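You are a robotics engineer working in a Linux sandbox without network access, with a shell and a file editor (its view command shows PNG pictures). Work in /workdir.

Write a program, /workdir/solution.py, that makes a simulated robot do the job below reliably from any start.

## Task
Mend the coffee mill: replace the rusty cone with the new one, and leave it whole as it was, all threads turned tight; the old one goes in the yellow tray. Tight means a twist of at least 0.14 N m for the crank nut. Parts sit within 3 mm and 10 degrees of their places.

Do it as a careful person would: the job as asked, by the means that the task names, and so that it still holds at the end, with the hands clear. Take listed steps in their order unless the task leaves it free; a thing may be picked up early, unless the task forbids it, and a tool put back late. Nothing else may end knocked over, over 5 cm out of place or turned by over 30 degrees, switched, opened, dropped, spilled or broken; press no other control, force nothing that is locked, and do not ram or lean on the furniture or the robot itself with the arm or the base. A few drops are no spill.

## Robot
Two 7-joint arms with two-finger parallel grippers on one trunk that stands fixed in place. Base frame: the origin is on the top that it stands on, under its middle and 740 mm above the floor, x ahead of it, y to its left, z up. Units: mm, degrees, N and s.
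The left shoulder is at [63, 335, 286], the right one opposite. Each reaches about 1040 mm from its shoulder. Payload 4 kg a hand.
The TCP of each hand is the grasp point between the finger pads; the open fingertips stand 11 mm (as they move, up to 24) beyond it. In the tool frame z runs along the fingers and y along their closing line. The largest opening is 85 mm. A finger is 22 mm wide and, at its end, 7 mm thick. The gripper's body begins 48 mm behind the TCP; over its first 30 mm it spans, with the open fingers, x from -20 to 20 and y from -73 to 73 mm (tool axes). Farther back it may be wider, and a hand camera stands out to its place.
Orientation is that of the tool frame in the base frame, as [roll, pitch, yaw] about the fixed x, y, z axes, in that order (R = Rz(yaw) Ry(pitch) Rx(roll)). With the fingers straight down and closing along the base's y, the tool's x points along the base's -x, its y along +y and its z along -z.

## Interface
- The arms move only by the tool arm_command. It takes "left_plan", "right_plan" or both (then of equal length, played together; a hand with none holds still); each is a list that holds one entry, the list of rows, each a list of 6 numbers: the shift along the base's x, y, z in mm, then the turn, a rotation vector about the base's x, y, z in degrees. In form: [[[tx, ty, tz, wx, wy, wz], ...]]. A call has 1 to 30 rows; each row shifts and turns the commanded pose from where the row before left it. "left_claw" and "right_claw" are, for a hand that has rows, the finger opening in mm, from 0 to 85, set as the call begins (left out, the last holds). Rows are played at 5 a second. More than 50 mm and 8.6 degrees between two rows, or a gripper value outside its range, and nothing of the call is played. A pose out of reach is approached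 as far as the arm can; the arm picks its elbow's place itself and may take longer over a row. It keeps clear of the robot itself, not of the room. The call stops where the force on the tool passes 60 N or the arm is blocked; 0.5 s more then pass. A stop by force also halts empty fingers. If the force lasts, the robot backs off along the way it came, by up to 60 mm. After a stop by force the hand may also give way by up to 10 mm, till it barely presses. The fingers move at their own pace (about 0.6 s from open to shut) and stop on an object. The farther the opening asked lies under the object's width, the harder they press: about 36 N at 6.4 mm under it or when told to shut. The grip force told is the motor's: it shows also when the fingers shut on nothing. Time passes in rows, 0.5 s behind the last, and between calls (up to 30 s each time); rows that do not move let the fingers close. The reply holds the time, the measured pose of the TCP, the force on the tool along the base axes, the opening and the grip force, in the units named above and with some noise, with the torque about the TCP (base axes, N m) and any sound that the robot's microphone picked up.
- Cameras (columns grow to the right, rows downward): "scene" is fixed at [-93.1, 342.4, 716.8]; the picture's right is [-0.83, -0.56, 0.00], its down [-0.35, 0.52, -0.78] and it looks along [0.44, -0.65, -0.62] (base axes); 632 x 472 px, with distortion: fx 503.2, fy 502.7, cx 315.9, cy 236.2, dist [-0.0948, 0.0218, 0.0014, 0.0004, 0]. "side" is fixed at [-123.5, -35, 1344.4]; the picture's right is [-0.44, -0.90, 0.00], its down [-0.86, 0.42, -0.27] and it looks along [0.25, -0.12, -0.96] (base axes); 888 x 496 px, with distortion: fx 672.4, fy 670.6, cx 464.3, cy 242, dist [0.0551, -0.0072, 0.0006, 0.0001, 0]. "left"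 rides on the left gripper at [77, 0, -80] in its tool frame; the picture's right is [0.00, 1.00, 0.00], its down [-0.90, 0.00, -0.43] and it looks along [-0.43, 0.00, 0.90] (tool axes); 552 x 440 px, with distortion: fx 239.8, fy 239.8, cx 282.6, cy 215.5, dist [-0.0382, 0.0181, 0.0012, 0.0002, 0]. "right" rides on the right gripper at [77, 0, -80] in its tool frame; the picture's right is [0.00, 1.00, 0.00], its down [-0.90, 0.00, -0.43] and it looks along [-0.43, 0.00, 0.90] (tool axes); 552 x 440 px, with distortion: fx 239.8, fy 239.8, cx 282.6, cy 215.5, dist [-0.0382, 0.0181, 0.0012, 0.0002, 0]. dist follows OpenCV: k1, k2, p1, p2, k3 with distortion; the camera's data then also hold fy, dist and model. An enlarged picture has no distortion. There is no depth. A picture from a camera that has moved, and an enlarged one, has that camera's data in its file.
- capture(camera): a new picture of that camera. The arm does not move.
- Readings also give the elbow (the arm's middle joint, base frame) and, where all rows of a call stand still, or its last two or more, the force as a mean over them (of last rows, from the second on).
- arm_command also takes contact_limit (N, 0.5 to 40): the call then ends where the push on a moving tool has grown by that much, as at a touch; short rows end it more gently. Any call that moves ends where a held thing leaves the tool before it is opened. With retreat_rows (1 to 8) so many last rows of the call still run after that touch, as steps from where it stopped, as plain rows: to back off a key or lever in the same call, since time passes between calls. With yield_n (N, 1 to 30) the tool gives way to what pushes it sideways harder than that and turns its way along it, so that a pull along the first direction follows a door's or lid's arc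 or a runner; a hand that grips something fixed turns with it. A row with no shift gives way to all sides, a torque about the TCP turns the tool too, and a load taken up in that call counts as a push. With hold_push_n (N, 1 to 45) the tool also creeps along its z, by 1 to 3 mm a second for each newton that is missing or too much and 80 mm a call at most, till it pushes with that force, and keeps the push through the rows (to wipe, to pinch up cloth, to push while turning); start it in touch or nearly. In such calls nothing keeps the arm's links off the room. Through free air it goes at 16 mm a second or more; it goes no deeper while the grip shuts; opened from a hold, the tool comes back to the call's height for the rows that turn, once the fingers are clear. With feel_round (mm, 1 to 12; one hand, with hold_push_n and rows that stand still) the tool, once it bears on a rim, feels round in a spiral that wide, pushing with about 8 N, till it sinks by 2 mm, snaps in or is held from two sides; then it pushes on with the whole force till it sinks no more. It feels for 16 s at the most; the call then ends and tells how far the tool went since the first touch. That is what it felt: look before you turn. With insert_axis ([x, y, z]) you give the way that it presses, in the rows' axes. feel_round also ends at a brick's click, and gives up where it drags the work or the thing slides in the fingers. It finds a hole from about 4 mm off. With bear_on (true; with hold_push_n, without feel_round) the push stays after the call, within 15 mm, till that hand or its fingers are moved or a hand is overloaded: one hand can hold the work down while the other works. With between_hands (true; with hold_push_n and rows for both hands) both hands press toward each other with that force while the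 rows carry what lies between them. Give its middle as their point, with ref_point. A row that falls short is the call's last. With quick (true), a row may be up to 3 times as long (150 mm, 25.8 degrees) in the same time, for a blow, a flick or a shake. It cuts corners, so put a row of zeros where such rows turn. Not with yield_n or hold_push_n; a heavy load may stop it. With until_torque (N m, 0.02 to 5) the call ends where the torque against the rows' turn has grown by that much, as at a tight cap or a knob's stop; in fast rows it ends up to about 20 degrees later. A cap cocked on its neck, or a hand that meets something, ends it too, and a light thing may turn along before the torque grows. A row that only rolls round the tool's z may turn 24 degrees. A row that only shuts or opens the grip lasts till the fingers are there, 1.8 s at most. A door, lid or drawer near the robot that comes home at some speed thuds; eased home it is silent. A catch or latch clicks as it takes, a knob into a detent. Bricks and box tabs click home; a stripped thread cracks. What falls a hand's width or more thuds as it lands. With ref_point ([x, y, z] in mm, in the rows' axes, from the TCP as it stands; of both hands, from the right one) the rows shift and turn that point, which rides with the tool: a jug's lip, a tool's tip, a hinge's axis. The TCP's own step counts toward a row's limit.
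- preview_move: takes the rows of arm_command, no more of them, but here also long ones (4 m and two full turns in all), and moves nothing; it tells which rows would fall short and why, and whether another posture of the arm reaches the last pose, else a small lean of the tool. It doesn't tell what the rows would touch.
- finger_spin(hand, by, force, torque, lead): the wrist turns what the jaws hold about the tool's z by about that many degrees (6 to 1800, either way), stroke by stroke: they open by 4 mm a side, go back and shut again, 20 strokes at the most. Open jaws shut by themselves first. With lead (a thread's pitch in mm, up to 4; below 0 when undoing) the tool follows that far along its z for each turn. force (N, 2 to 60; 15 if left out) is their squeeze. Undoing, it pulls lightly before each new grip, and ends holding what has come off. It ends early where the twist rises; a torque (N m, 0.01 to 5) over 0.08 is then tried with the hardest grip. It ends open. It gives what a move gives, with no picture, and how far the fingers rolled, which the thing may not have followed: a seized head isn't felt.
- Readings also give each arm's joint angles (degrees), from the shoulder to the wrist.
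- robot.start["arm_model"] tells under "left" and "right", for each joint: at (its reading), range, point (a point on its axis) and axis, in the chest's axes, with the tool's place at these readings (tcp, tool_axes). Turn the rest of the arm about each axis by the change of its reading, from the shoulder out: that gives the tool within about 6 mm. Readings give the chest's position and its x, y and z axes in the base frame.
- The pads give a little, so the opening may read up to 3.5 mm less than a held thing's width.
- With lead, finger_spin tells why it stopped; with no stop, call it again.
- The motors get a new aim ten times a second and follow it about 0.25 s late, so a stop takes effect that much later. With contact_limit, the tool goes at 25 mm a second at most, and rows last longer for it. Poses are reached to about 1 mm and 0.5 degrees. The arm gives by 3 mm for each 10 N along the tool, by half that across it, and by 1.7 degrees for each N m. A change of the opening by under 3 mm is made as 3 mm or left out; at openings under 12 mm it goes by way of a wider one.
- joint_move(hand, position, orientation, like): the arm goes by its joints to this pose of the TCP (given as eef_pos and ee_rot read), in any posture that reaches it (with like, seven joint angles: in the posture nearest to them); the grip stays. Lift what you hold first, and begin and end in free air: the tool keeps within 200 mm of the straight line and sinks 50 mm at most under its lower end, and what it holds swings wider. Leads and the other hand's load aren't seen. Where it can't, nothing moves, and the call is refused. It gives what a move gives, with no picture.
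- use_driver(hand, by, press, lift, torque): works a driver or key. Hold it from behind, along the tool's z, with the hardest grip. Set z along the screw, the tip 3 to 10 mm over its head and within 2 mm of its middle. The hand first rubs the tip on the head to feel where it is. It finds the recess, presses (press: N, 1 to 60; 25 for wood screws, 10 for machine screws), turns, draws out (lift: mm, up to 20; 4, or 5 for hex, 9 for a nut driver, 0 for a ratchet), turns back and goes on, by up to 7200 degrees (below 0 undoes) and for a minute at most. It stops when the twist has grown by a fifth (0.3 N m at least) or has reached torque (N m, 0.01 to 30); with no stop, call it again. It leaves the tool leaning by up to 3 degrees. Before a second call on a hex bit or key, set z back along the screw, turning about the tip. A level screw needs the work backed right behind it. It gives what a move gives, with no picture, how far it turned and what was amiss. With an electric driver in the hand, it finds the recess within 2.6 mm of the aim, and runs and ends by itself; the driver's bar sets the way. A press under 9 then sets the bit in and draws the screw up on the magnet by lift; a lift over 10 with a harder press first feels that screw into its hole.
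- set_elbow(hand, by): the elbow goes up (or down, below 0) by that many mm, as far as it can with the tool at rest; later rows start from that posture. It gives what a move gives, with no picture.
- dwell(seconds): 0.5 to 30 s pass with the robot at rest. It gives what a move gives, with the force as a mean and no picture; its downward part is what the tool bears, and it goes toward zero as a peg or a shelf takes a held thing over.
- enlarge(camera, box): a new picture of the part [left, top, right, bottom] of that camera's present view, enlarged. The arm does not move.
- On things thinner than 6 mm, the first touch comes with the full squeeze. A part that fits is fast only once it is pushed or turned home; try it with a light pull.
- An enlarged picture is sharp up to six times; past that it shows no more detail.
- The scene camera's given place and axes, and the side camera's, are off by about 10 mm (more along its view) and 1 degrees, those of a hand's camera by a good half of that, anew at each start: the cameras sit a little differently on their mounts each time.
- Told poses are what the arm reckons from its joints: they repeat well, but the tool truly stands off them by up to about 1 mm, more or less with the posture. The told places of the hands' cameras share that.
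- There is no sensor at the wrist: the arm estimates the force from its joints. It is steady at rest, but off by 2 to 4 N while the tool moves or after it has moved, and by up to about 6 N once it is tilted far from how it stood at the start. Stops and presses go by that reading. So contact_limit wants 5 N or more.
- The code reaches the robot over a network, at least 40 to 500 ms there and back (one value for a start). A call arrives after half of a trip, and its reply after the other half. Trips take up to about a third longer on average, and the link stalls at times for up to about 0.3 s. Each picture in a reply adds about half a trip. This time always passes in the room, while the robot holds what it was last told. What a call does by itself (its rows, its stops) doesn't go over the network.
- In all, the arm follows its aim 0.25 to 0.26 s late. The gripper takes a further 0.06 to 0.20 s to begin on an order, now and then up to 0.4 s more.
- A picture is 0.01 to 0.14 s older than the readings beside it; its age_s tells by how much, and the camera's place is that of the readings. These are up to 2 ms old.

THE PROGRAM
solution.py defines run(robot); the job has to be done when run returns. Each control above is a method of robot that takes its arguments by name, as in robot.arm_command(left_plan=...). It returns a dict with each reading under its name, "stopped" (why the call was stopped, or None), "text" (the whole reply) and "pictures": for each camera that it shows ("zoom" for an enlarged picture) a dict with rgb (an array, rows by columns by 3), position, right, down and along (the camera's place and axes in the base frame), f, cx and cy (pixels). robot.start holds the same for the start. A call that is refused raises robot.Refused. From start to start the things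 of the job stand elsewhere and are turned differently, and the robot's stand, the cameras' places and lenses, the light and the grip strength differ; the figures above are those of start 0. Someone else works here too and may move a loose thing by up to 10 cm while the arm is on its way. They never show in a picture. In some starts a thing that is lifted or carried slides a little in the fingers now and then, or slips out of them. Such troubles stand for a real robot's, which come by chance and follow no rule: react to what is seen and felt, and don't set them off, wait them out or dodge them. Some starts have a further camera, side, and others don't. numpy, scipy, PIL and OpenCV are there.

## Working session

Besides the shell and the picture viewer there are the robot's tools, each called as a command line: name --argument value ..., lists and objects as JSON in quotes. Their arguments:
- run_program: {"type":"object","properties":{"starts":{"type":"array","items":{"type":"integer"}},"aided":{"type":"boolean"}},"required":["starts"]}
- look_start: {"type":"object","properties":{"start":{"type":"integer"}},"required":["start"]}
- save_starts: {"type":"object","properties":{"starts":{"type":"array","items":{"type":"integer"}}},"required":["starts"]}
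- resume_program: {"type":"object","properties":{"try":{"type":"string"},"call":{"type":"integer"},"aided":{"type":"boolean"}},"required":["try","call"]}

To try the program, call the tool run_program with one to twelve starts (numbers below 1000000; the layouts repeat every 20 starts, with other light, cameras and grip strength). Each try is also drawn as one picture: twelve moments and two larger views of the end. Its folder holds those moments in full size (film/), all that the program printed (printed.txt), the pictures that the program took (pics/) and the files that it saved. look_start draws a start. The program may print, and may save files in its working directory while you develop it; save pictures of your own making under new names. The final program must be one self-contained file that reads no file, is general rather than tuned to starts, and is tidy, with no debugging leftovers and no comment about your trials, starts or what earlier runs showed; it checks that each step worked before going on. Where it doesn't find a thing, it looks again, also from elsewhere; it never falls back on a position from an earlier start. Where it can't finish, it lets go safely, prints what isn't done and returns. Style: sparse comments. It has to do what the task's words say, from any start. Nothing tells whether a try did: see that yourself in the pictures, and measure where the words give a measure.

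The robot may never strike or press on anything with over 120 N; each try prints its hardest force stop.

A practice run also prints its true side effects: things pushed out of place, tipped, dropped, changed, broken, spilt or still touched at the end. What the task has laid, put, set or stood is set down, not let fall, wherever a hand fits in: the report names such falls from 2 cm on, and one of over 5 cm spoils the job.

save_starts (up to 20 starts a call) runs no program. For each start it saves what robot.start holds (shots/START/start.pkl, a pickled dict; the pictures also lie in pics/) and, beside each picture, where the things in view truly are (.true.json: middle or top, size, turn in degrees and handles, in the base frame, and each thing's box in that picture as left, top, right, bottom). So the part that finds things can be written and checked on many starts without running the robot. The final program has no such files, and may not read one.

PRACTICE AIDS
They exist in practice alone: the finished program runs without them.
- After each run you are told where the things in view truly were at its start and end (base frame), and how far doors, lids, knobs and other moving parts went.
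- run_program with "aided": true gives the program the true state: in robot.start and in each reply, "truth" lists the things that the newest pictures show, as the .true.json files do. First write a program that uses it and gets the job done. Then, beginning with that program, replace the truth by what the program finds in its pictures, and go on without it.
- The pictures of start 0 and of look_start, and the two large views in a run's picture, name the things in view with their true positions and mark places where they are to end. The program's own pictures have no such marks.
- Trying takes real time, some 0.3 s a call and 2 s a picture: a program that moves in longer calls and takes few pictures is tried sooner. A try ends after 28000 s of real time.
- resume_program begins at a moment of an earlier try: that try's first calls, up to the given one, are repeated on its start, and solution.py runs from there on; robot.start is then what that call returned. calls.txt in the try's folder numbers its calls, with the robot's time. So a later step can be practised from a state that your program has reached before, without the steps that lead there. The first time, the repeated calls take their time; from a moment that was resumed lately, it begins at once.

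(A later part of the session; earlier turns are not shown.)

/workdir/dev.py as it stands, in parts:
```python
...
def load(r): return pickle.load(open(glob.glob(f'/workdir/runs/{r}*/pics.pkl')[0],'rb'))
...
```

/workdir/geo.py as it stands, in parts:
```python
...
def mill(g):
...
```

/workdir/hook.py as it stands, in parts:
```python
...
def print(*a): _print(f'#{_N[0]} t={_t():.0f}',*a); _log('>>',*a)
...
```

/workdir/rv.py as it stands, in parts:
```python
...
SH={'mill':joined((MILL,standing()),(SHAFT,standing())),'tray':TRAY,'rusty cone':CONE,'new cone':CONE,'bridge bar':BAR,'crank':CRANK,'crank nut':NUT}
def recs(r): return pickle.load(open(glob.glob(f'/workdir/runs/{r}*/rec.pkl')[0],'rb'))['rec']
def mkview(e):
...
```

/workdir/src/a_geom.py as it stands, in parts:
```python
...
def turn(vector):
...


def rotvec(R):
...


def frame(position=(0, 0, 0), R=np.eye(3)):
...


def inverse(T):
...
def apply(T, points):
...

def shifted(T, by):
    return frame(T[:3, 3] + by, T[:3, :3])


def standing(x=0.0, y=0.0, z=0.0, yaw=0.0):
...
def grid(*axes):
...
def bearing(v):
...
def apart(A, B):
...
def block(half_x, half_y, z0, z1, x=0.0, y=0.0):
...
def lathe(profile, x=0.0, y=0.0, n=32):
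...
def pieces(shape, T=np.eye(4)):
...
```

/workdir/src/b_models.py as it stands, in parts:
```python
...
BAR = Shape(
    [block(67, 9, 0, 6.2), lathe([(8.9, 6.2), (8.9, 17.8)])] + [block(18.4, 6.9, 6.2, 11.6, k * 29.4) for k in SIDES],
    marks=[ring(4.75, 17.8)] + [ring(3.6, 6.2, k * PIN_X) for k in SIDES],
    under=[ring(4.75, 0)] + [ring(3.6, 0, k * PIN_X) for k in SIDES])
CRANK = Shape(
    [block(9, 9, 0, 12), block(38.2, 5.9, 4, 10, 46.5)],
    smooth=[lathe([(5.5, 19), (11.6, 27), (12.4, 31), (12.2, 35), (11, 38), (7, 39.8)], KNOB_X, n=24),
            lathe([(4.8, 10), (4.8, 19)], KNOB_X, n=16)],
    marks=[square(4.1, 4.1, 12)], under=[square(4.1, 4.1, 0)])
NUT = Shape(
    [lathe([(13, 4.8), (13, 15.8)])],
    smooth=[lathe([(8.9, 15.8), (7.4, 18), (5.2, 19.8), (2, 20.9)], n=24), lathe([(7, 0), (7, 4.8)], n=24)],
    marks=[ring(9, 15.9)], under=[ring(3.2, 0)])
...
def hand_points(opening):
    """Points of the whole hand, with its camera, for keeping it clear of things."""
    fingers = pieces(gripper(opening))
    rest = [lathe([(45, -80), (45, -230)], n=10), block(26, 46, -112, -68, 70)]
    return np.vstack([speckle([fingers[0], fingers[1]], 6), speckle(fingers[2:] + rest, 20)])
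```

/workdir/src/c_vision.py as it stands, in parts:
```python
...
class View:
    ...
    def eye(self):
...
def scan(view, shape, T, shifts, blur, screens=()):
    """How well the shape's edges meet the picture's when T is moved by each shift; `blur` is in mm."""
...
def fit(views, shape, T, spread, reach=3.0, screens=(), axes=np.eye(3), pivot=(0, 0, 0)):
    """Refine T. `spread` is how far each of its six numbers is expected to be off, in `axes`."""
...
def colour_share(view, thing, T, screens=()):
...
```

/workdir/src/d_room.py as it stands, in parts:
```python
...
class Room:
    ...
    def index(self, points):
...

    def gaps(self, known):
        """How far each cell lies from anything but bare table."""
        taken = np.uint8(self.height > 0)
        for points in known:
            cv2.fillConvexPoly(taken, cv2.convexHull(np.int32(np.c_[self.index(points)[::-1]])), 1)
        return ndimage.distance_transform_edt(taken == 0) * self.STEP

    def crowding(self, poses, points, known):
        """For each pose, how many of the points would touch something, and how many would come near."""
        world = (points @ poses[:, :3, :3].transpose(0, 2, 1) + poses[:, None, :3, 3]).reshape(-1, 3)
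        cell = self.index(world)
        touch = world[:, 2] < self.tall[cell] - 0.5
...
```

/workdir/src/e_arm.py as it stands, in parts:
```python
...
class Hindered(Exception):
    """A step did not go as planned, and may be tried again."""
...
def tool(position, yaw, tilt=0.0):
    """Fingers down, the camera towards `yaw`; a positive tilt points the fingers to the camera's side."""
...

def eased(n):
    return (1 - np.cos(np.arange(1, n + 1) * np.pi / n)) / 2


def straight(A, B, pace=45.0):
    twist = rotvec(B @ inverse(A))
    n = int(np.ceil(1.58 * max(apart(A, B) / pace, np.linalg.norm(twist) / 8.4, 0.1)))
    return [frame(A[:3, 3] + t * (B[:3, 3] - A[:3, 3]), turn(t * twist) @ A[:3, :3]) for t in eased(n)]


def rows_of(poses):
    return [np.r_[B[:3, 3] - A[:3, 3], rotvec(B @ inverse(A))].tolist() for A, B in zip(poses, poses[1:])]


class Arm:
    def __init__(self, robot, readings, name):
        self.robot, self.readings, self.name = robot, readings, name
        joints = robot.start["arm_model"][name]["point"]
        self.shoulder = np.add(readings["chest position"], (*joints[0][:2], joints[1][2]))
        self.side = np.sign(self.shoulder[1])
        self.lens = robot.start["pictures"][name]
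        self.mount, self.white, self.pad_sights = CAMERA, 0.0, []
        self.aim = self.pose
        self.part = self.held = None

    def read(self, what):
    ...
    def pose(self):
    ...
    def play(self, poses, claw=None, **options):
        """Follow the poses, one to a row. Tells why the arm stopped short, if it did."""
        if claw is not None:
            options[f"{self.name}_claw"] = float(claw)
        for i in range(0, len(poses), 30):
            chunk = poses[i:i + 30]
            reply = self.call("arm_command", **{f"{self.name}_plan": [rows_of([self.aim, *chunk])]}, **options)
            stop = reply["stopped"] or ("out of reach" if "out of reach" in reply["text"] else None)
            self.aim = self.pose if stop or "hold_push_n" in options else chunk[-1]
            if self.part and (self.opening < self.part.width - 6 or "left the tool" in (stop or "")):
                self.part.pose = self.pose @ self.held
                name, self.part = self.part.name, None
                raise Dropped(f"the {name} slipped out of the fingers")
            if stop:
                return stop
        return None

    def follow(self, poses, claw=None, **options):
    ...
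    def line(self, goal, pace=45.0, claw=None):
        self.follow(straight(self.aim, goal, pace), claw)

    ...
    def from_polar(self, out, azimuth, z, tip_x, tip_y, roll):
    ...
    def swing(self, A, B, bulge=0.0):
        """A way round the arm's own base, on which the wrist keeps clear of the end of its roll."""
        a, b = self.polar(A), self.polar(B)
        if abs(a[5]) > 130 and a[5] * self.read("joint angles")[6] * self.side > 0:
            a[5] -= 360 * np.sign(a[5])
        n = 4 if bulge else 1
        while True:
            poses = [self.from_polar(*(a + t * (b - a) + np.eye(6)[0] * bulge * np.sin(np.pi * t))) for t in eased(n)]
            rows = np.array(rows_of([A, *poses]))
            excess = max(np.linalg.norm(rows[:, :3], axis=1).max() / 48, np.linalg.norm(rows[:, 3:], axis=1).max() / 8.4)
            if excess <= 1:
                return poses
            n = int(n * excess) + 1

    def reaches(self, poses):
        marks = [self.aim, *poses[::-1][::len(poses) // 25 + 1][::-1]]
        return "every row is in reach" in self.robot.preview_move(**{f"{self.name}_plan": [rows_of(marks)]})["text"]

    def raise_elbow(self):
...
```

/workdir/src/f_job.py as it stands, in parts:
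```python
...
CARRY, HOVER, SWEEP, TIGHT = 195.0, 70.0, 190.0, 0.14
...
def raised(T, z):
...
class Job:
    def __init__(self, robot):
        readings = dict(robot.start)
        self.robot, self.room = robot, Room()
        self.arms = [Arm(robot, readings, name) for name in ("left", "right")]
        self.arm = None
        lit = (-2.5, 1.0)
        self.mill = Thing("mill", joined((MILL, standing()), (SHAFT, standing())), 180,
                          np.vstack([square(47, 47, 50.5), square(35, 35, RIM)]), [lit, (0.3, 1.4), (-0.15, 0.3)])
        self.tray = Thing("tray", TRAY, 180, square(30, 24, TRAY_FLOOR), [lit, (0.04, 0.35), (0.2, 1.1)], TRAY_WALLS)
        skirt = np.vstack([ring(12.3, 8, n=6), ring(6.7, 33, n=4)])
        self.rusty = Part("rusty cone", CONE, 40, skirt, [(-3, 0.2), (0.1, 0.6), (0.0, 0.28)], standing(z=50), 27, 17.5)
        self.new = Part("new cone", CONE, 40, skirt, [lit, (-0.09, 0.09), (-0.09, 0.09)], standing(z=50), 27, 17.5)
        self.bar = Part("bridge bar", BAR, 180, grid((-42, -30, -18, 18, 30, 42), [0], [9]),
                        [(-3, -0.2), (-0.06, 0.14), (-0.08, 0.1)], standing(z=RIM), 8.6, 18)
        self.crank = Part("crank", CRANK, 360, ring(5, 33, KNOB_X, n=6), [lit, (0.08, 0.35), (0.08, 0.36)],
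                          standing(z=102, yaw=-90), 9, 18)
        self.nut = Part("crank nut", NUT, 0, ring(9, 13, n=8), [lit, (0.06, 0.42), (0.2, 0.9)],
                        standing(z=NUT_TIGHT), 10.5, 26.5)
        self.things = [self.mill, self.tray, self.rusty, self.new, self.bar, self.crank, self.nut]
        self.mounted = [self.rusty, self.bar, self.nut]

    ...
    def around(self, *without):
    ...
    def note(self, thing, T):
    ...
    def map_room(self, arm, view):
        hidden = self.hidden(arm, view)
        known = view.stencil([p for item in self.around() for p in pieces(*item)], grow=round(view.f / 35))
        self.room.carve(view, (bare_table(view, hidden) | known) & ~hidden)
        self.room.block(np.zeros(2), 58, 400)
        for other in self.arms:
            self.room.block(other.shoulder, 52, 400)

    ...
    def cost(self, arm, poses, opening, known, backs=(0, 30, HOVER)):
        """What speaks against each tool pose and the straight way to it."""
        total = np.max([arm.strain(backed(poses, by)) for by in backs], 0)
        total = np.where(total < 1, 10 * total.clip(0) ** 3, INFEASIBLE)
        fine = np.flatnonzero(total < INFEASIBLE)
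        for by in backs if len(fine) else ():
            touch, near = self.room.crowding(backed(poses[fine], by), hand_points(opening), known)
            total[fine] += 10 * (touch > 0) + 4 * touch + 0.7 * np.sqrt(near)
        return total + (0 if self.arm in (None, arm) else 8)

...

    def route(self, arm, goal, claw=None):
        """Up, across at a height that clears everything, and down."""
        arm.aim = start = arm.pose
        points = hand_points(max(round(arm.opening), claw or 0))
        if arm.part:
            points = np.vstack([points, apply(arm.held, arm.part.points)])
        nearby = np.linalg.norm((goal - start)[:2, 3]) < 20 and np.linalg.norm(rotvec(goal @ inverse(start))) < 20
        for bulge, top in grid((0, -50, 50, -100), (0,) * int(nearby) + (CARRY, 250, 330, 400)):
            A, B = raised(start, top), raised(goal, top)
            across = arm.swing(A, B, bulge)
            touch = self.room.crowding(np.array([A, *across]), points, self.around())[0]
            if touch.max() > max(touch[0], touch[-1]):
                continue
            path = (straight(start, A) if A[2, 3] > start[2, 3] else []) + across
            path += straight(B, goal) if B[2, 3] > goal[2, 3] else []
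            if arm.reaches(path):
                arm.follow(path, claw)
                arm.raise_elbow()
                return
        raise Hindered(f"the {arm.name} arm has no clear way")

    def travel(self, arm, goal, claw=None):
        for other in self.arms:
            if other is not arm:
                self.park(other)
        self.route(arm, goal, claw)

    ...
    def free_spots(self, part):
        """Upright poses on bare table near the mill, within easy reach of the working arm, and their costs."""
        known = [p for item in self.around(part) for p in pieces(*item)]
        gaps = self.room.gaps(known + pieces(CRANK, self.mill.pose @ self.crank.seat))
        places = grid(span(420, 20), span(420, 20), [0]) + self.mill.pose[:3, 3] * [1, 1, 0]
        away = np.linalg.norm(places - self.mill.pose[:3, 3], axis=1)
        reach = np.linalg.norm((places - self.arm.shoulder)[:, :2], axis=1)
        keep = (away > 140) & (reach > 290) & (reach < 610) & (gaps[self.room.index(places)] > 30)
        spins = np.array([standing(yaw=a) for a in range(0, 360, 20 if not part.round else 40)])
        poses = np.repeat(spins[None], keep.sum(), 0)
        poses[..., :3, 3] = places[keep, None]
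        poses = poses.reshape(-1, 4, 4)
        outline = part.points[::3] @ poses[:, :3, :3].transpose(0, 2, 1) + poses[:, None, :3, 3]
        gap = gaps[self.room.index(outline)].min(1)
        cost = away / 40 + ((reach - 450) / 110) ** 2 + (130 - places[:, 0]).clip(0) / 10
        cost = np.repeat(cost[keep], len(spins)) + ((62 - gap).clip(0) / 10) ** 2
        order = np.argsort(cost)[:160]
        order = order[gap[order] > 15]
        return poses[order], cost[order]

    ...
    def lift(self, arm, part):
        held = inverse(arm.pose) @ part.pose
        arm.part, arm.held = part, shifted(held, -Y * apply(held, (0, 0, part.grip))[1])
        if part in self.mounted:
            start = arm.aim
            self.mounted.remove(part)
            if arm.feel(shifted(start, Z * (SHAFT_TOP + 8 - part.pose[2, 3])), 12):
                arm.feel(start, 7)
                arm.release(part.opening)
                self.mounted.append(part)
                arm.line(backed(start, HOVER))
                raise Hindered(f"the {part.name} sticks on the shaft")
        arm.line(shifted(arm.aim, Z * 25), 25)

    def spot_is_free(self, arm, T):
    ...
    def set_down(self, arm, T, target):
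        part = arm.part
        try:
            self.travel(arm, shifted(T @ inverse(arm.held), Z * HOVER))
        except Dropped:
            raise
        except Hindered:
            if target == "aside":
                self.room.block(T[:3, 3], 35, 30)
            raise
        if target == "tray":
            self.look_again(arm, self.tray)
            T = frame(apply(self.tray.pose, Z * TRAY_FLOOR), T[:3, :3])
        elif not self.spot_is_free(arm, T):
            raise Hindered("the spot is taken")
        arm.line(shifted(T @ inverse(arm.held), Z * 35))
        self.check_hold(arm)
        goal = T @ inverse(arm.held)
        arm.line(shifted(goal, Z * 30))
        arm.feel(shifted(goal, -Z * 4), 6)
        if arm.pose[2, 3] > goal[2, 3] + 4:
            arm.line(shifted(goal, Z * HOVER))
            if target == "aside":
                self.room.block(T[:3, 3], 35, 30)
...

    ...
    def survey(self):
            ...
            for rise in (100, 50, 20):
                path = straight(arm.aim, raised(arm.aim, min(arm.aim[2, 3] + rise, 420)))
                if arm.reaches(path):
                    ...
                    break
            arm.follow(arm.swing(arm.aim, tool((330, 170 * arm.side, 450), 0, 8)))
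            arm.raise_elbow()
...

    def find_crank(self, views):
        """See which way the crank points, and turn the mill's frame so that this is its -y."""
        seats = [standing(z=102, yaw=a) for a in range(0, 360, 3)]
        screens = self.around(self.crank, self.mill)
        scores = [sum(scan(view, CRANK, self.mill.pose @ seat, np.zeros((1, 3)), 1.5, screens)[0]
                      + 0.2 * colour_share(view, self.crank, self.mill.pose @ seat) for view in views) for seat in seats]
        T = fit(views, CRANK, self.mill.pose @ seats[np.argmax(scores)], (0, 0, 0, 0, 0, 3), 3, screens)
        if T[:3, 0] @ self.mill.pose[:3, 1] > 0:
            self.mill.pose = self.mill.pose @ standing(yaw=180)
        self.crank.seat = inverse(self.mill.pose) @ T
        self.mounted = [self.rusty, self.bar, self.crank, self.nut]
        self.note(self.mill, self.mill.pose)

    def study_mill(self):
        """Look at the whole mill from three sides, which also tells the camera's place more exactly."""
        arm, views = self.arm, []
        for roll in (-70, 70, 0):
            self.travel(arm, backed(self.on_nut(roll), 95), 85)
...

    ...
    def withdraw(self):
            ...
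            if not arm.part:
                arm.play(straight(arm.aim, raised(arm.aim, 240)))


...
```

View /workdir/start0/pics/000_scene.png

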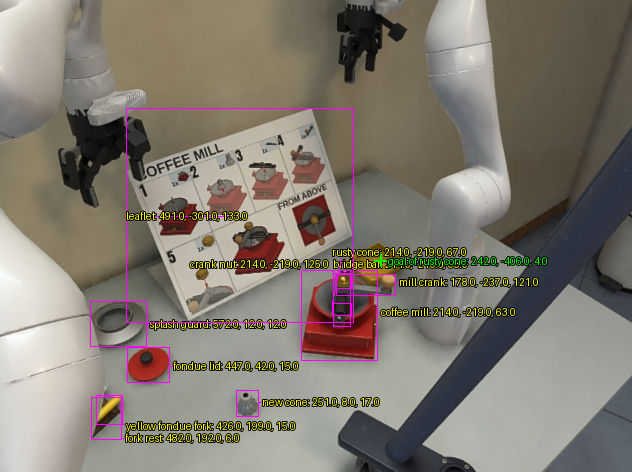

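```bash
cd /workdir; sed -i 's#/workdir/runs/{r}\*/rec.pkl#/workdir/runs/{r}/rec.pkl#' rv.py; python - <<'E'
import pickle
R=pickle.load(open('runs/015_start8/rec.pkl','rb'))['rec']
for k,v in R[-1]['truth'].items(): print(v)
E
for s in 0 5 8 9; do echo == $s; grep -n -B7 -A1 "slipped" runs/015_start$s/trace.txt | cut -c1-250; done
```

```text
{'name': 'coffee mill', 'centre': [158.0, -54.0, 63.0], 'size': [134.0, 130.0, 125.0], 'yaw': -105.0, 'tilt': 0, 'foot_top_z': [0.0, 125.0]}
{'name': 'new cone', 'centre': [290.0, 0.0, 17.0], 'size': [34.0, 34.0, 33.0], 'yaw': -104.0, 'tilt': 0, 'foot_top_z': [0.0, 33.0]}
{'name': 'bridge bar', 'centre': [158.0, -54.0, 93.0], 'size': [134.0, 18.0, 18.0], 'yaw': -105.0, 'tilt': 0, 'foot_top_z': [84.0, 102.0]}
{'name': 'mill crank', 'centre': [119.0, -44.0, 118.0], 'size': [97.0, 25.0, 40.0], 'yaw': 165.0, 'tilt': 6, 'foot_top_z': [93.0, 144.0]}
{'name': 'crank nut', 'centre': [158.0, -54.0, 131.0], 'size': [27.0, 27.0, 20.0], 'yaw': -77.0, 'tilt': 0, 'foot_top_z': [120.0, 141.0]}
{'name': 'rusty cone', 'centre': [158.0, -54.0, 67.0], 'size': [34.0, 34.0, 33.0], 'yaw': -105.0, 'tilt': 0, 'foot_top_z': [50.0, 83.0]}
{'name': 'scrap', 'top': [309.0, -286.0, 4.0], 'size': [94.0, 79.0], 'yaw': -92.0}
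{'name': 'leaflet', 'centre': [543.0, -193.0, 133.0], 'size': [420.0, 193.0, 265.0], 'yaw': -105.0, 'tilt': 0, 'foot_top_z': [0.0, 265.0]}
{'name': 'splash guard', 'centre': [622.0, 112.0, 12.0], 'size': [112.0, 112.0, 24.0], 'yaw': -90.0, 'tilt': 0, 'foot_top_z': [0.0, 24.0]}
{'name': 'fondue lid', 'centre': [497.0, 142.0, 15.0], 'size': [72.0, 72.0, 29.0], 'yaw': -90.0, 'tilt': 0, 'foot_top_z': [0.0, 29.0]}
{'name': 'yellow tray', 'centre': [309.0, -286.0, 11.0], 'size': [100.0, 85.0, 22.0], 'yaw': -92.0, 'tilt': 0, 'foot_top_z': [0.0, 22.0]}
{'name': 'blue fondue fork', 'centre': [548.0, 299.0, 15.0], 'size': [12.0, 12.0, 157.0], 'yaw': 0.0, 'tilt': 87, 'foot_top_z': [2.0, 27.0]}
{'name': 'white fondue fork', 'centre': [512.0, 299.0, 15.0], 'size': [12.0, 12.0, 157.0], 'yaw': 0.0, 'tilt': 87, 'foot_top_z': [2.0, 27.0]}
{'name': 'green fondue fork', 'centre': [584.0, 299.0, 15.0], 'size': [12.0, 12.0, 157.0], 'yaw': 0.0, 'tilt': 87, 'foot_top_z': [2.0, 27.0]}
{'name': 'yellow fondue fork', 'centre': [476.0, 299.0, 15.0], 'size': [12.0, 12.0, 157.0], 'yaw': 0.0, 'tilt': 87, 'foot_top_z': [2.0, 27.0]}
{'name': 'fondue pot', 'centre': [702.0, 247.0, 28.0], 'size': [106.0, 140.0, 56.0], 'yaw': -90.0, 'tilt': 0, 'foot_top_z': [0.0, 56.0]}
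{'name': 'fork rest', 'centre': [532.0, 292.0, 6.0], 'size': [120.0, 135.0, 12.0], 'yaw': -90.0, 'tilt': 0, 'foot_top_z': [0.0, 12.0]}
{'name': 'fondue slate', 'centre': [547.0, 527.0, 34.0], 'size': [210.0, 160.0, 68.0], 'yaw': -90.0, 'tilt': 0, 'foot_top_z': [0.0, 68.0]}
== 0
238-#261 t=391    arm_command left {'left_plan': 1} [333.1, 43.7, 69.1] [-179.8, 20.1, -94.4] F [-1.1, -1.9, -0.2] M -0.07 w 32.0 el [237.9, 117.8, 602.9] q7 23.4  []
239-#262 t=393    arm_command left {'left_plan': 7, 'contact_limit': 10} [333.9, 53.1, 42.1] [-179.8, 20.1, -94.4] F [-0.7, -1.5, 0.0] M 0.1 w 32.0 el [247.0, 109.0, 590.8] q7 22.3  []
240-#263 t=395    arm_command left {'left_plan': 1} [333.9, 52.9, 42.3] [-179.8, 20.1, -94.4] F [-0.7, -1.6, -0.1] M 0.09 w 32.0 el [247.0, 109.0, 590.8] q7 22.3  []
241-#264 t=396    arm_command left {'left_plan': 1, 'left_claw': 0.0} [333.9, 52.9, 42.2] [-179.8, 20.1, -94.4] F [-0.9, -1.6, 0.0] M 0.1 w 18.2 el [247.0, 109.0, 590.8] q7 22.3  []
242-#265 t=397    arm_command left {'left_plan': 2} [334.1, 51.8, 67.0] [-179.8, 20.1, -94.4] F [-0.2, -0.6, -1.8] M -0.15 w 18.2 el [239.1, 121.0, 603.8] q7 23.4  []
243-#265 t=399 plan rusty cone tray left tilt 20 tray (246.7,-406.6,3.9 y102.9 l0.0)
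244-#267 t=399    arm_command left {'left_plan': 30} [333.8, 52.2, 221.9] [-179.7, 19.9, -94.4] F [0.0, -1.6, -0.7] M -0.15 w 0.0 el [191.2, 191.0, 660.9] q7 30.5 stopped in row 6 (left hand): the held thing left the tool; the commanded pose is now t
245:#267 t=401 >> Trouble: the rusty cone slipped out of the fingers.
246-#267 t=401 >> Looking for the rusty cone.
== 5
203-#225 t=312 examine mill q=0.57 col=0.75 (180.9,-23.9,-0.3 y-86.8 l0.0) from (181.5,-24.1,-0.6 y-86.8 l0.0) TRUE [181.0, -24.0, 63.0] y-87.0 t0
204-#226 t=312    arm_command left {'left_plan': 1} [180.9, -24.6, 119.9] [179.7, -0.1, -71.7] F [0.3, 0.1, -0.2] M 0.11 w 32.6 el [101.0, 161.8, 670.0] q7 7.6  []
205-#227 t=313    arm_command left {'left_plan': 7, 'contact_limit': 10} [181.3, -23.9, 92.2] [179.7, -0.1, -71.6] F [-0.1, -0.1, -0.3] M 0.17 w 32.6 el [109.1, 142.0, 659.0] q7 8.5  []
206-#228 t=315    arm_command left {'left_plan': 1} [181.4, -24.3, 92.5] [179.7, -0.1, -71.7] F [-0.2, -0.1, -0.4] M 0.17 w 32.6 el [108.0, 142.1, 659.0] q7 8.5  []
207-#229 t=316    arm_command left {'left_plan': 1, 'left_claw': 0.0} [181.3, -24.3, 92.6] [179.7, -0.2, -71.7] F [-0.5, 0.3, -0.1] M 0.18 w 16.6 el [108.0, 142.1, 659.0] q7 8.5  []
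208-#230 t=317    arm_command left {'left_plan': 21, 'contact_limit': 12} [181.2, -24.0, 176.7] [179.7, -0.2, -71.7] F [0.5, 0.6, -1.8] M -0.21 w 16.6 el [92.0, 202.9, 686.0] q7 5.3  []
209-#231 t=322    arm_command left {'left_plan': 2} [181.3, -24.1, 201.7] [179.7, -0.1, -71.7] F [-0.5, -0.3, 0.0] M -0.2 w 0.0 el [89.1, 218.0, 689.9] q7 4.6 stopped in row 2 (left hand): the held thing left the tool; the commanded pose is now the m
210:#231 t=323 >> Trouble: the rusty cone slipped out of the fingers.
211-#231 t=323 >> Looking for the rusty cone.
== 8
117-#143 t=233    arm_command left {'left_plan': 1} [158.1, -55.7, 146.5] [-180.0, -0.2, -170.3] F [2.3, 1.9, -0.9] M 0.14 w 37.8 el [367.1, 170.1, 524.8] q7 38.3  []
118-#144 t=234    arm_command left {'left_plan': 1} [158.2, -54.5, 145.6] [-180.0, -0.2, -170.3] F [2.5, 1.7, -1.0] M 0.07 w 37.8 el [368.2, 169.9, 524.9] q7 38.2  []
119-#145 t=235    arm_command left {'left_plan': 1, 'left_claw': 0.0} [158.1, -54.4, 145.6] [180.0, -0.2, -170.8] F [2.8, 1.9, -1.4] M 0.12 w 26.2 el [368.0, 169.9, 524.0] q7 38.6  []
120-#146 t=236    arm_command left {'left_plan': 10} [157.9, -54.6, 146.5] [-179.8, 0.0, 19.4] F [0.0, 1.9, -1.4] M 0.0 w 25.0 el [-18.9, 122.8, 644.0] q7 -63.4  []
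121-#147 t=239    arm_command left {'left_plan': 5} [157.9, -54.9, 150.5] [-179.8, 0.1, 19.5] F [-0.1, 1.5, -1.9] M -0.19 w 25.0 el [-18.9, 125.8, 646.0] q7 -63.9  []
122-#148 t=241    arm_command left {'left_plan': 3, 'contact_limit': 12} [157.9, -54.7, 159.1] [-179.9, 0.1, 19.5] F [-0.1, 1.4, -2.1] M -0.07 w 25.0 el [-18.3, 131.9, 649.0] q7 -64.9  []
123-#149 t=242    arm_command left {'left_plan': 2} [158.5, -54.3, 184.0] [-179.9, 0.1, 19.5] F [0.3, 2.3, 0.6] M -0.1 w 0.0 el [-17.1, 148.1, 657.0] q7 -67.3 stopped in row 2 (left hand): the held thing left the tool; the commanded pose is now the m
124:#149 t=243 >> Trouble: the crank nut slipped out of the fingers.
125-#149 t=243 >> Looking for the crank nut.
== 9
203-#225 t=290    arm_command left {'left_plan': 1} [168.9, -50.4, 119.5] [-179.8, 0.1, -97.8] F [-0.4, -0.4, 1.2] M -0.08 w 32.9 el [76.0, 140.0, 661.0] q7 35.2  []
204-#226 t=291 examine mill q=0.60 col=0.75 (169.0,-51.0,-0.7 y-112.8 l0.0) from (169.0,-50.6,-0.9 y-112.9 l0.0) TRUE [169.0, -51.0, 63.0] y-113.0 t0
205-#227 t=291    arm_command left {'left_plan': 1} [169.6, -51.1, 119.9] [-179.8, 0.1, -97.8] F [-1.2, 0.2, 0.8] M -0.05 w 32.9 el [76.0, 140.0, 661.0] q7 35.2  []
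206-#228 t=292    arm_command left {'left_plan': 7, 'contact_limit': 10} [169.2, -51.0, 91.9] [-179.8, 0.1, -97.8] F [-3.1, -1.0, 1.3] M -0.04 w 32.9 el [81.9, 120.0, 650.1] q7 36.3  []
207-#229 t=294    arm_command left {'left_plan': 1} [169.1, -51.0, 92.2] [-179.8, 0.1, -97.8] F [-3.2, -1.0, 1.5] M -0.04 w 32.9 el [82.0, 121.2, 650.0] q7 36.3  []
208-#230 t=295    arm_command left {'left_plan': 1, 'left_claw': 0.0} [169.1, -51.0, 92.2] [-179.8, 0.0, -97.8] F [-2.8, -1.1, 1.3] M -0.05 w 17.1 el [82.0, 121.2, 650.0] q7 36.3  []
209-#231 t=296    arm_command left {'left_plan': 21, 'contact_limit': 12} [169.0, -50.8, 132.6] [-179.8, 0.0, -98.0] F [-2.4, -0.2, -2.1] M -0.22 w 7.1 el [76.9, 150.0, 666.0] q7 34.0 stopped in row 13 (left hand): the force on the tool changed by as
210:#231 t=299 >> Trouble: the rusty cone slipped out of the fingers.
211-#231 t=299 >> Looking for the rusty cone.
```

```bash
cd /workdir; grep -E "examine|>>|mill" runs/015_start2/trace.txt | cut -c1-200 | head -40; python rv.py 015_start2 | cut -c1-600; for s in 0 1 3 4 6 8 10 12; do grep -E "t=[0-9]+ mill " runs/015_start$s/trace.txt; done
```

```text
#35 t=36 examine mill q=0.51 col=0.90 (128.5,-119.7,-0.1 y1.2 l0.0) from (127.2,-118.8,0.0 y0.0 l0.0) TRUE [133.0, -117.0, 63.0] y-89.0 t0
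#36 t=36 examine tray q=0.60 col=0.90 (293.2,-26.9,-0.0 y124.2 l0.0) from (296.4,-25.2,0.0 y125.0 l0.0) TRUE [297.0, -26.0, 4.0] y-56.0 tNone
#37 t=36 examine new cone q=0.47 col=0.95 (31.3,155.5,0.0 y25.9 l0.0) from (31.2,155.5,0.0 y20.0 l0.0) TRUE [38.0, 156.0, 17.0] y-170.0 t0
#38 t=36 examine new cone q=0.20 col=0.59 (176.1,378.6,0.0 y46.1 l0.0) from (177.1,380.2,0.0 y20.0 l0.0) TRUE [38.0, 156.0, 17.0] y-170.0 t0
#39 t=36 examine new cone q=0.13 col=0.95 (330.6,459.6,-0.0 y24.7 l0.0) from (326.9,462.7,0.0 y20.0 l0.0) TRUE [38.0, 156.0, 17.0] y-170.0 t0
#40 t=36 examine new cone q=0.33 col=0.77 (462.7,16.7,0.0 y10.0 l0.0) from (463.2,15.4,0.0 y0.0 l0.0) TRUE [38.0, 156.0, 17.0] y-170.0 t0
#41 t=36 examine new cone q=0.19 col=0.77 (574.0,-77.5,-0.0 y25.6 l0.0) from (574.6,-78.7,0.0 y0.0 l0.0) TRUE [38.0, 156.0, 17.0] y-170.0 t0
#42 t=36 examine new cone q=0.45 col=0.88 (32.5,159.7,-0.0 y25.6 l0.0) from (33.1,159.4,0.0 y20.0 l0.0) TRUE [38.0, 156.0, 17.0] y-170.0 t0
#43 t=36 examine new cone q=0.00 col=0.50 (84.6,40.0,0.0 y0.0 l0.0) from (88.8,44.2,0.0 y0.0 l0.0) TRUE [38.0, 156.0, 17.0] y-170.0 t0
#44 t=36 examine new cone q=0.08 col=0.95 (-76.8,412.0,0.0 y9.6 l0.0) from (-72.5,414.7,0.0 y0.0 l0.0) TRUE [38.0, 156.0, 17.0] y-170.0 t0
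#45 t=36 examine new cone q=0.16 col=0.95 (487.6,-51.0,0.0 y44.5 l0.0) from (490.1,-49.9,0.0 y20.0 l0.0) TRUE [38.0, 156.0, 17.0] y-170.0 t0
#46 t=36 examine new cone q=0.14 col=0.95 (48.9,-292.5,0.0 y20.3 l0.0) from (46.6,-293.8,0.0 y20.0 l0.0) TRUE [38.0, 156.0, 17.0] y-170.0 t0
#46 t=36 >> Done: look over the table.
#51 t=74 examine mill q=0.52 col=0.94 (134.6,-116.9,-0.6 y-178.8 l0.0) from (128.5,-119.7,-0.1 y-178.8 l0.0) TRUE [133.0, -117.0, 63.0] y-89.0 t0
#55 t=82 examine mill q=0.50 col=0.94 (131.7,-117.2,-0.8 y-178.7 l0.0) from (134.6,-116.9,-0.6 y-178.8 l0.0) TRUE [133.0, -117.0, 63.0] y-89.0 t0
#59 t=87 examine mill q=0.52 col=0.94 (133.3,-115.8,-0.9 y-178.8 l0.0) from (131.7,-117.2,-0.8 y-178.7 l0.0) TRUE [133.0, -117.0, 63.0] y-89.0 t0
#60 t=87 mill (133.3,-117.3,-0.8 y0.8 l0.0) crank (-0.0,-0.0,102.0 y-179.0 l0.0)
#60 t=87 >> Done: study the mill.
#63 t=93 examine mill q=0.59 col=0.83 (133.3,-117.5,-0.8 y1.2 l0.0) from (133.3,-117.3,-0.8 y0.8 l0.0) TRUE [133.0, -117.0, 63.0] y-89.0 t0
#103 t=168 examine mill q=0.59 col=0.83 (133.3,-117.7,-0.3 y0.8 l0.0) from (133.3,-117.5,-0.8 y1.2 l0.0) TRUE [133.0, -117.0, 63.0] y-89.0 t0
#132 t=220 examine mill q=0.59 col=0.83 (133.2,-117.5,-0.0 y1.2 l0.0) from (133.3,-117.7,-0.3 y0.8 l0.0) TRUE [133.0, -117.0, 63.0] y-89.0 t0
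#148 t=242 examine mill q=0.60 col=0.83 (133.3,-117.7,0.1 y1.2 l0.0) from (133.2,-117.5,-0.0 y1.2 l0.0) TRUE [133.0, -117.0, 63.0] y-89.0 t0
#169 t=276 >> Done: undo the nut.
#172 t=282 >> Trouble: the spot is taken.
#182 t=295 examine crank nut q=0.70 col=0.94 (373.1,-118.1,0.3 y-80.0 l0.0) from (373.3,-117.7,0.0 y-80.0 l0.0) TRUE [373.0, -118.0, 10.0] y1.0 t0
#182 t=295 >> Done: lay the nut aside.
#185 t=302 examine mill q=0.61 col=0.94 (132.9,-117.5,-0.3 y1.2 l0.0) from (133.3,-117.7,0.1 y1.2 l0.0) TRUE [133.0, -117.0, 63.0] y-89.0 t0
#190 t=307 examine mill q=0.60 col=0.75 (133.0,-117.3,-0.4 y1.3 l0.0) from (132.9,-117.5,-0.3 y1.2 l0.0) TRUE [133.0, -117.0, 63.0] y-89.0 t0
#207 t=336 examine crank q=0.50 col=0.93 (192.2,-257.3,0.3 y-20.6 l0.0) from (193.0,-257.3,0.0 y-20.0 l0.0) TRUE [229.0, -271.0, 19.0] y-21.0 t2
#207 t=336 >> Done: take off the crank.
#211 t=342 examine mill q=0.60 col=0.72 (133.4,-117.5,-0.6 y1.3 l0.0) from (133.0,-117.3,-0.4 y1.3 l0.0) TRUE [133.0, -117.0, 63.0] y-89.0 t0
#214 t=346 examine mill q=0.58 col=0.70 (133.2,-117.2,-0.4 y1.5 l0.0) from (133.4,-117.5,-0.6 y1.3 l0.0) TRUE [133.0, -117.0, 63.0] y-89.0 t0
#217 t=351 >> Trouble: the fingers met something on the way to the bridge bar.
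#220 t=352 examine mill q=0.59 col=0.72 (133.2,-117.3,-0.5 y1.3 l0.0) from (133.2,-117.2,-0.4 y1.5 l0.0) TRUE [133.0, -117.0, 63.0] y-89.0 t0
#223 t=355 examine mill q=0.57 col=0.70 (133.0,-117.6,-0.4 y1.3 l0.0) from (133.2,-117.3,-0.5 y1.3 l0.0) TRUE [133.0, -117.0, 63.0] y-89.0 t0
#226 t=361 >> Trouble: the fingers met something on the way to the bridge bar.
#229 t=362 examine mill q=0.59 col=0.72 (133.1,-117.6,-0.6 y1.2 l0.0) from (133.0,-117.6,-0.4 y1.3 l0.0) TRUE [133.0, -117.0, 63.0] y-89.0 t0
#232 t=365 examine mill q=0.57 col=0.70 (133.6,-117.5,-0.5 y1.3 l0.0) from (133.1,-117.6,-0.6 y1.2 l0.0) TRUE [133.0, -117.0, 63.0] y-89.0 t0
#235 t=370 >> Trouble: the fingers met something on the way to the bridge bar.
#238 t=372 examine mill q=0.58 col=0.72 (133.1,-117.4,-0.2 y1.2 l0.0) from (133.6,-117.5,-0.5 y1.3 l0.0) TRUE [133.0, -117.0, 63.0] y-89.0 t0
0:16 all | 1:21 all | 2:29 all | 3:34 all | 4:35 mill 0.51 | 5:36 tray 0.60 | 6:37 new cone 0.47 | 7:38 new cone 0.20 | 8:39 new cone 0.13 | 9:40 new cone 0.33 | 10:41 new cone 0.19 | 11:42 new cone 0.45 | 12:43 new cone 0.00 | 13:44 new cone 0.08 | 14:45 new cone 0.16 | 15:46 new cone 0.14 | 16:51 mill 0.52 | 17:55 mill 0.50 | 18:59 mill 0.52 | 19:63 mill 0.59 | 20:66 nut 115.22 | 21:103 mill 0.59 | 22:106 nut 117.95 | 23:132 mill 0.59 | 24:137 nut 119.26 | 25:148 mill 0.60 | 26:152 nut 120.12 | 27:172 all | 28:175 all | 29:177 hold 0.71 | 30:182 crank nut 0.70 | 31:185 mill 0.61 | 32:190 mil
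#66 t=88 mill (213.4,-219.1,-0.8 y-63.5 l0.0) crank (0.0,-0.0,102.0 y-89.6 l0.0)
#51 t=58 mill (186.7,27.9,-0.7 y-79.9 l0.0) crank (0.0,-0.0,102.0 y-90.5 l0.0)
#66 t=82 mill (263.1,24.6,-0.9 y-63.5 l0.0) crank (-0.0,-0.0,102.0 y-90.3 l0.0)
#57 t=78 mill (194.0,-63.8,-0.8 y-99.8 l0.0) crank (-0.0,-0.0,102.0 y-89.5 l0.0)
#56 t=83 mill (156.8,-117.6,-2.0 y-121.6 l0.0) crank (0.0,0.0,102.0 y-89.5 l0.0)
#57 t=85 mill (158.2,-54.5,-1.3 y-104.6 l0.0) crank (-0.0,-0.0,102.0 y-89.7 l0.0)
#51 t=74 mill (191.2,-61.8,-1.2 y-100.6 l0.0) crank (-0.0,-0.0,102.0 y-89.7 l0.0)
#51 t=58 mill (180.0,47.3,-0.8 y-118.2 l0.0) crank (-0.0,-0.0,102.0 y-90.4 l0.0)
```

```bash
cd /workdir; cp -r src src_015; python - <<'E'
import re
def sub(f,a,b):
    s=open(f).read(); assert s.count(a)==1,(f,a,s.count(a)); open(f,'w').write(s.replace(a,b))
sub('src/e_arm.py','''def eased(n):
    return (1 - np.cos(np.arange(1, n + 1) * np.pi / n)) / 2


def straight(A, B, pace=45.0):
    twist = rotvec(B @ inverse(A))
    n = int(np.ceil(1.58 * max(apart(A, B) / pace, np.linalg.norm(twist) / 8.4, 0.1)))
    return [frame(A[:3, 3] + t * (B[:3, 3] - A[:3, 3]), turn(t * twist) @ A[:3, :3]) for t in eased(n)]


def rows_of(poses):
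    return [np.r_[B[:3, 3] - A[:3, 3], rotvec(B @ inverse(A))].tolist() for A, B in zip(poses, poses[1:])]
''','''def rows_of(poses):
    return np.array([np.r_[B[:3, 3] - A[:3, 3], rotvec(B @ inverse(A))] for A, B in zip(poses, poses[1:])])


def paced(poses, pace=45.0):
    """One pose for each row along these poses, at most `pace` mm apart, with a gentle start and end."""
    rows = rows_of(poses)
    effort = np.max([np.linalg.norm(rows[:, :3], axis=1) / pace, np.linalg.norm(rows[:, 3:], axis=1) / 8.4], 0)
    marks = np.r_[0, np.cumsum(effort + 1e-6)]
    n = int(1.58 * marks[-1]) + 1
    at = np.interp(marks[-1] * (1 - np.cos(np.arange(1, n) * np.pi / n)) / 2, marks, np.arange(len(marks)))
    steps = [(poses[int(i)], rows[int(i)] * (i % 1)) for i in at]
    return [frame(T[:3, 3] + step[:3], turn(step[3:]) @ T[:3, :3]) for T, step in steps] + [poses[-1]]
''')
sub('src/e_arm.py','''[rows_of([self.aim, *chunk])]}''','''[rows_of([self.aim, *chunk]).tolist()]}''')
sub('src/e_arm.py','''[rows_of(marks)]})''','''[rows_of(marks).tolist()]})''')
sub('src/e_arm.py','''self.follow(straight(self.aim, goal, pace), claw)''','''self.follow(paced([self.aim, goal], pace), claw)''')
sub('src/e_arm.py','''        n = 4 if bulge else 1
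        while True:
            poses = [self.from_polar(*(a + t * (b - a) + np.eye(6)[0] * bulge * np.sin(np.pi * t))) for t in eased(n)]
            rows = np.array(rows_of([A, *poses]))
            excess = max(np.linalg.norm(rows[:, :3], axis=1).max() / 48, np.linalg.norm(rows[:, 3:], axis=1).max() / 8.4)
            if excess <= 1:
                return poses
            n = int(n * excess) + 1
''','''        n = int((apart(A, B) + 2 * abs(bulge) + 2 * np.abs(b - a)[[1, 3, 4, 5]].sum()) / 12) + 2
        return np.array([self.from_polar(*(a + t * (b - a) + np.eye(6)[0] * bulge * np.sin(np.pi * t)))
                         for t in np.linspace(0, 1, n)])
''')
sub('src/d_room.py','''    def gaps(self, known):
        """How far each cell lies from anything but bare table."""
        taken = np.uint8(self.height > 0)
        for points in known:
            cv2.fillConvexPoly(taken, cv2.convexHull(np.int32(np.c_[self.index(points)[::-1]])), 1)
        return ndimage.distance_transform_edt(taken == 0) * self.STEP

    def crowding(self, poses, points, known):
        """For each pose, how many of the points would touch something, and how many would come near."""
        world = (points @ poses[:, :3, :3].transpose(0, 2, 1) + poses[:, None, :3, 3]).reshape(-1, 3)
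''','''    def skyline(self, known):
        """The heights, with those of the known things."""
        height = np.zeros(self.CELLS, np.float32)
        for points in sorted((p for item in known for p in pieces(*item)), key=lambda p: p[:, 2].max()):
            cv2.fillConvexPoly(height, cv2.convexHull(np.int32(np.c_[self.index(points)[::-1]])), points[:, 2].max())
        return np.maximum(height, self.height)

    def gaps(self, known):
        """How far each cell lies from anything but bare table."""
        return ndimage.distance_transform_edt(self.skyline(known) <= 0) * self.STEP

    def arch(self, poses, points, known, margin):
        """The poses, raised in one arch just so far that the points clear everything by the margin."""
        roof = ndimage.grey_dilation(self.skyline(known), size=2 * round(margin / self.STEP) + 1).clip(20) + margin
        world = swept(poses, points)
        z = poses[:, 2, 3] + (roof[self.index(world)] - world[..., 2]).max(1).clip(0)
        arched = poses.copy()
        arched[:, 2, 3] = np.minimum(np.maximum.accumulate(z), np.maximum.accumulate(z[::-1])[::-1])
        return arched

    def crowding(self, poses, points, known):
        """For each pose, how many of the points would touch something, and how many would come near."""
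        world = swept(poses, points).reshape(-1, 3)
''')
sub('src/a_geom.py','''def shifted(T, by):''','''def swept(poses, points):
    """The points at each of many poses."""
    return points @ poses[:, :3, :3].transpose(0, 2, 1) + poses[:, None, :3, 3]


def shifted(T, by):''')
sub('src/b_models.py','lathe([(45, -80), (45, -230)], n=10)','lathe([(45, -80), (48, -350)], n=10)')
s=open('src/f_job.py').read()
i=s.index('    def route(self'); j=s.index('    def travel(self')
s=s[:i]+'''    def route(self, arm, goal, claw=None):
        """Up, across and down, by the lowest way that clears everything."""
        arm.aim = start = arm.pose
        points = hand_points(max(round(arm.opening), claw or 0))
        if arm.part:
            points = np.vstack([points, apply(arm.held, arm.part.points)])
        ways = []
        for bulge, margin in grid((0, -50, 50, -100, 100), (22, 11)):
            across = self.room.arch(arm.swing(start, goal, bulge), points, self.around(), margin)
            ways.append((across[:, 2, 3].max() + abs(bulge) - 7 * margin, [start, *across, goal]))
        for _, way in sorted(ways, key=lambda item: item[0]):
            path = paced(way, 32 if arm.part else 45)
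            if arm.reaches(path):
                arm.follow(path, claw)
                arm.raise_elbow()
                return
        self.barred.append(goal)
        raise Hindered(f"the {arm.name} arm has no clear way")

'''+s[j:]
s=s.replace('''        self.arm = None
        lit''','''        self.arm, self.barred = None, []
        lit''')
s=s.replace('''        self.room.block(np.zeros(2), 58, 400)
        for other in self.arms:
            self.room.block(other.shoulder, 52, 400)''','''        self.room.block(np.zeros(2), 58, 700)
        for other in self.arms:
            self.room.block(other.shoulder, 52, 700)''')
s=s.replace('''        return total + (0 if self.arm in (None, arm) else 8)''','''        for T in self.barred:
            total += 20 * (np.linalg.norm((poses - T)[:, :3] * [200, 200, 200, 1], axis=(1, 2)) < 110)
        return total + (0 if self.arm in (None, arm) else 8)''')
s=s.replace('''        gaps = self.room.gaps(known + pieces(CRANK, self.mill.pose @ self.crank.seat))''','''        gaps = self.room.gaps(self.around(part) + [(CRANK, self.mill.pose @ self.crank.seat)])''')
s=s.replace('''        known = [p for item in self.around(part) for p in pieces(*item)]
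''','')
s=s.replace('''        outline = part.points[::3] @ poses[:, :3, :3].transpose(0, 2, 1) + poses[:, None, :3, 3]
        gap = gaps[self.room.index(outline)].min(1)''','''        gap = gaps[self.room.index(swept(poses, part.points[::3]))].min(1)''')
s=s.replace('''        arm.line(shifted(arm.aim, Z * 25), 25)
''','')
s=s.replace('''        try:
            self.travel(arm, shifted(T @ inverse(arm.held), Z * HOVER))
        except Dropped:
            raise
        except Hindered:
            if target == "aside":
                self.room.block(T[:3, 3], 35, 30)
            raise
''','''        self.travel(arm, shifted(T @ inverse(arm.held), Z * HOVER))
''')
s=s.replace("path = straight(arm.aim, raised(arm.aim, min(arm.aim[2, 3] + rise, 420)))","path = paced([arm.aim, raised(arm.aim, min(arm.aim[2, 3] + rise, 420))])")
s=s.replace("arm.follow(arm.swing(arm.aim, tool((330, 170 * arm.side, 450), 0, 8)))","arm.follow(paced(arm.swing(arm.aim, tool((330, 170 * arm.side, 450), 0, 8))))")
s=s.replace("arm.play(straight(arm.aim, raised(arm.aim, 240)))","arm.play(paced([arm.aim, raised(arm.aim, 240)]))")
i=s.index('    def find_crank(self'); j=s.index('    def study_mill(self')
s=s[:i]+'''    def find_crank(self, views):
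        """See how the bar and the crank point. The mill's x is along the bar, its -y on the crank's side."""
        def best(part, angles):
            poses = [self.mill.pose @ standing(z=part.seat[2, 3], yaw=a) for a in angles]
            return max(poses, key=lambda T: sum(scan(view, part.shape, T, np.zeros((1, 3)), 1.5, screens)[0]
                                                + 0.2 * colour_share(view, part, T) for view in views))

        screens = [(NUT, self.nut.pose)]
        crank = fit(views, CRANK, best(self.crank, range(0, 360, 3)), (0, 0, 0, 0, 0, 3), 3, screens)
        screens.append((CRANK, crank))
        T = best(self.bar, (0, 90)) @ inverse(self.bar.seat)
        self.mill.pose = T @ standing(yaw=180 * (crank[:3, 0] @ T[:3, 1] > 0))
        self.crank.seat = inverse(self.mill.pose) @ crank
        self.mounted = [self.rusty, self.bar, self.crank, self.nut]
        self.note(self.mill, self.mill.pose)

'''+s[j:]
open('src/f_job.py','w').write(s)
E
grep -n straight src/*.py; cat > t6.py <<'E'
from rv import *
class RB: 
    start=pickle.load(open(glob.glob('shots/*/start.pkl')[0],'rb'))
for s in (0,1,2,3,4,5,6,8,9,10,11,12):
    R=recs(f'015_start{s}'); J=Job(RB)
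    m=[e for e in R if e['tag'].split()[1]=='mill']; tru=R[-1]['truth']['coffee mill']['yaw']
    out=[]
    for views,T in (([mkview(R[1]),mkview(R[3])],m[0]['items'][0][1]),([mkview(e) for e in m[1:4]],m[3]['items'][0][1])):
        T=max([e for e in m[:1]],key=lambda e:e['tag'])['items'][0][1] if len(views)==2 else T
        J.mill.pose=None; J.note(J.mill,T@standing(yaw=90)); J.find_crank(views)
        sc=[sum(scan(v,BAR,J.mill.pose@standing(z=84,yaw=a),np.zeros((1,3)),1.5,[(NUT,J.nut.pose),(CRANK,J.crank.pose)])[0]+0.2*colour_share(v,J.bar,J.mill.pose@standing(z=84,yaw=a)) for v in views) for a in (0,90)]
        out.append((round(bearing(J.mill.pose[:,0])),round(bearing(J.crank.seat[:,0])),np.round(sc,2).tolist()))
    print(s,tru,out)
E
python t6.py
```

```text
src/f_job.py:167:        """What speaks against each tool pose and the straight way to it."""
0 -64.0 [(-64, -92, [1.05, 0.08]), (117, -175, [0.94, 0.12])]
1 -80.0 [(-80, -90, [1.55, 0.01]), (-80, -91, [2.81, -0.36])]
2 -89.0 [(-89, -93, [1.53, -0.01]), (-89, -88, [2.75, -0.04])]
3 -63.0 [(-64, -90, [1.25, -0.0]), (-64, -90, [0.87, -0.21])]
4 -100.0 [(-99, -92, [1.27, 0.13]), (-100, -91, [2.6, 0.12])]
5 -87.0 [(-87, -91, [1.47, -0.04]), (-87, -90, [2.83, 0.01])]
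6 -122.0 [(-121, -94, [1.28, 0.21]), (-130, -92, [1.11, 0.17])]
8 -105.0 [(-104, -92, [1.35, 0.0]), (68, -141, [0.47, 0.0])]
9 -113.0 [(-112, -94, [1.2, -0.03]), (76, -10, [0.58, 0.06])]
10 -101.0 [(-100, -91, [1.3, 0.08]), (-100, -90, [3.05, -0.21])]
11 -129.0 [(-129, -91, [1.16, 0.23]), (-129, -90, [3.05, -0.19])]
12 -118.0 [(-118, -91, [1.43, 0.24]), (-118, -91, [2.89, -0.16])]
```

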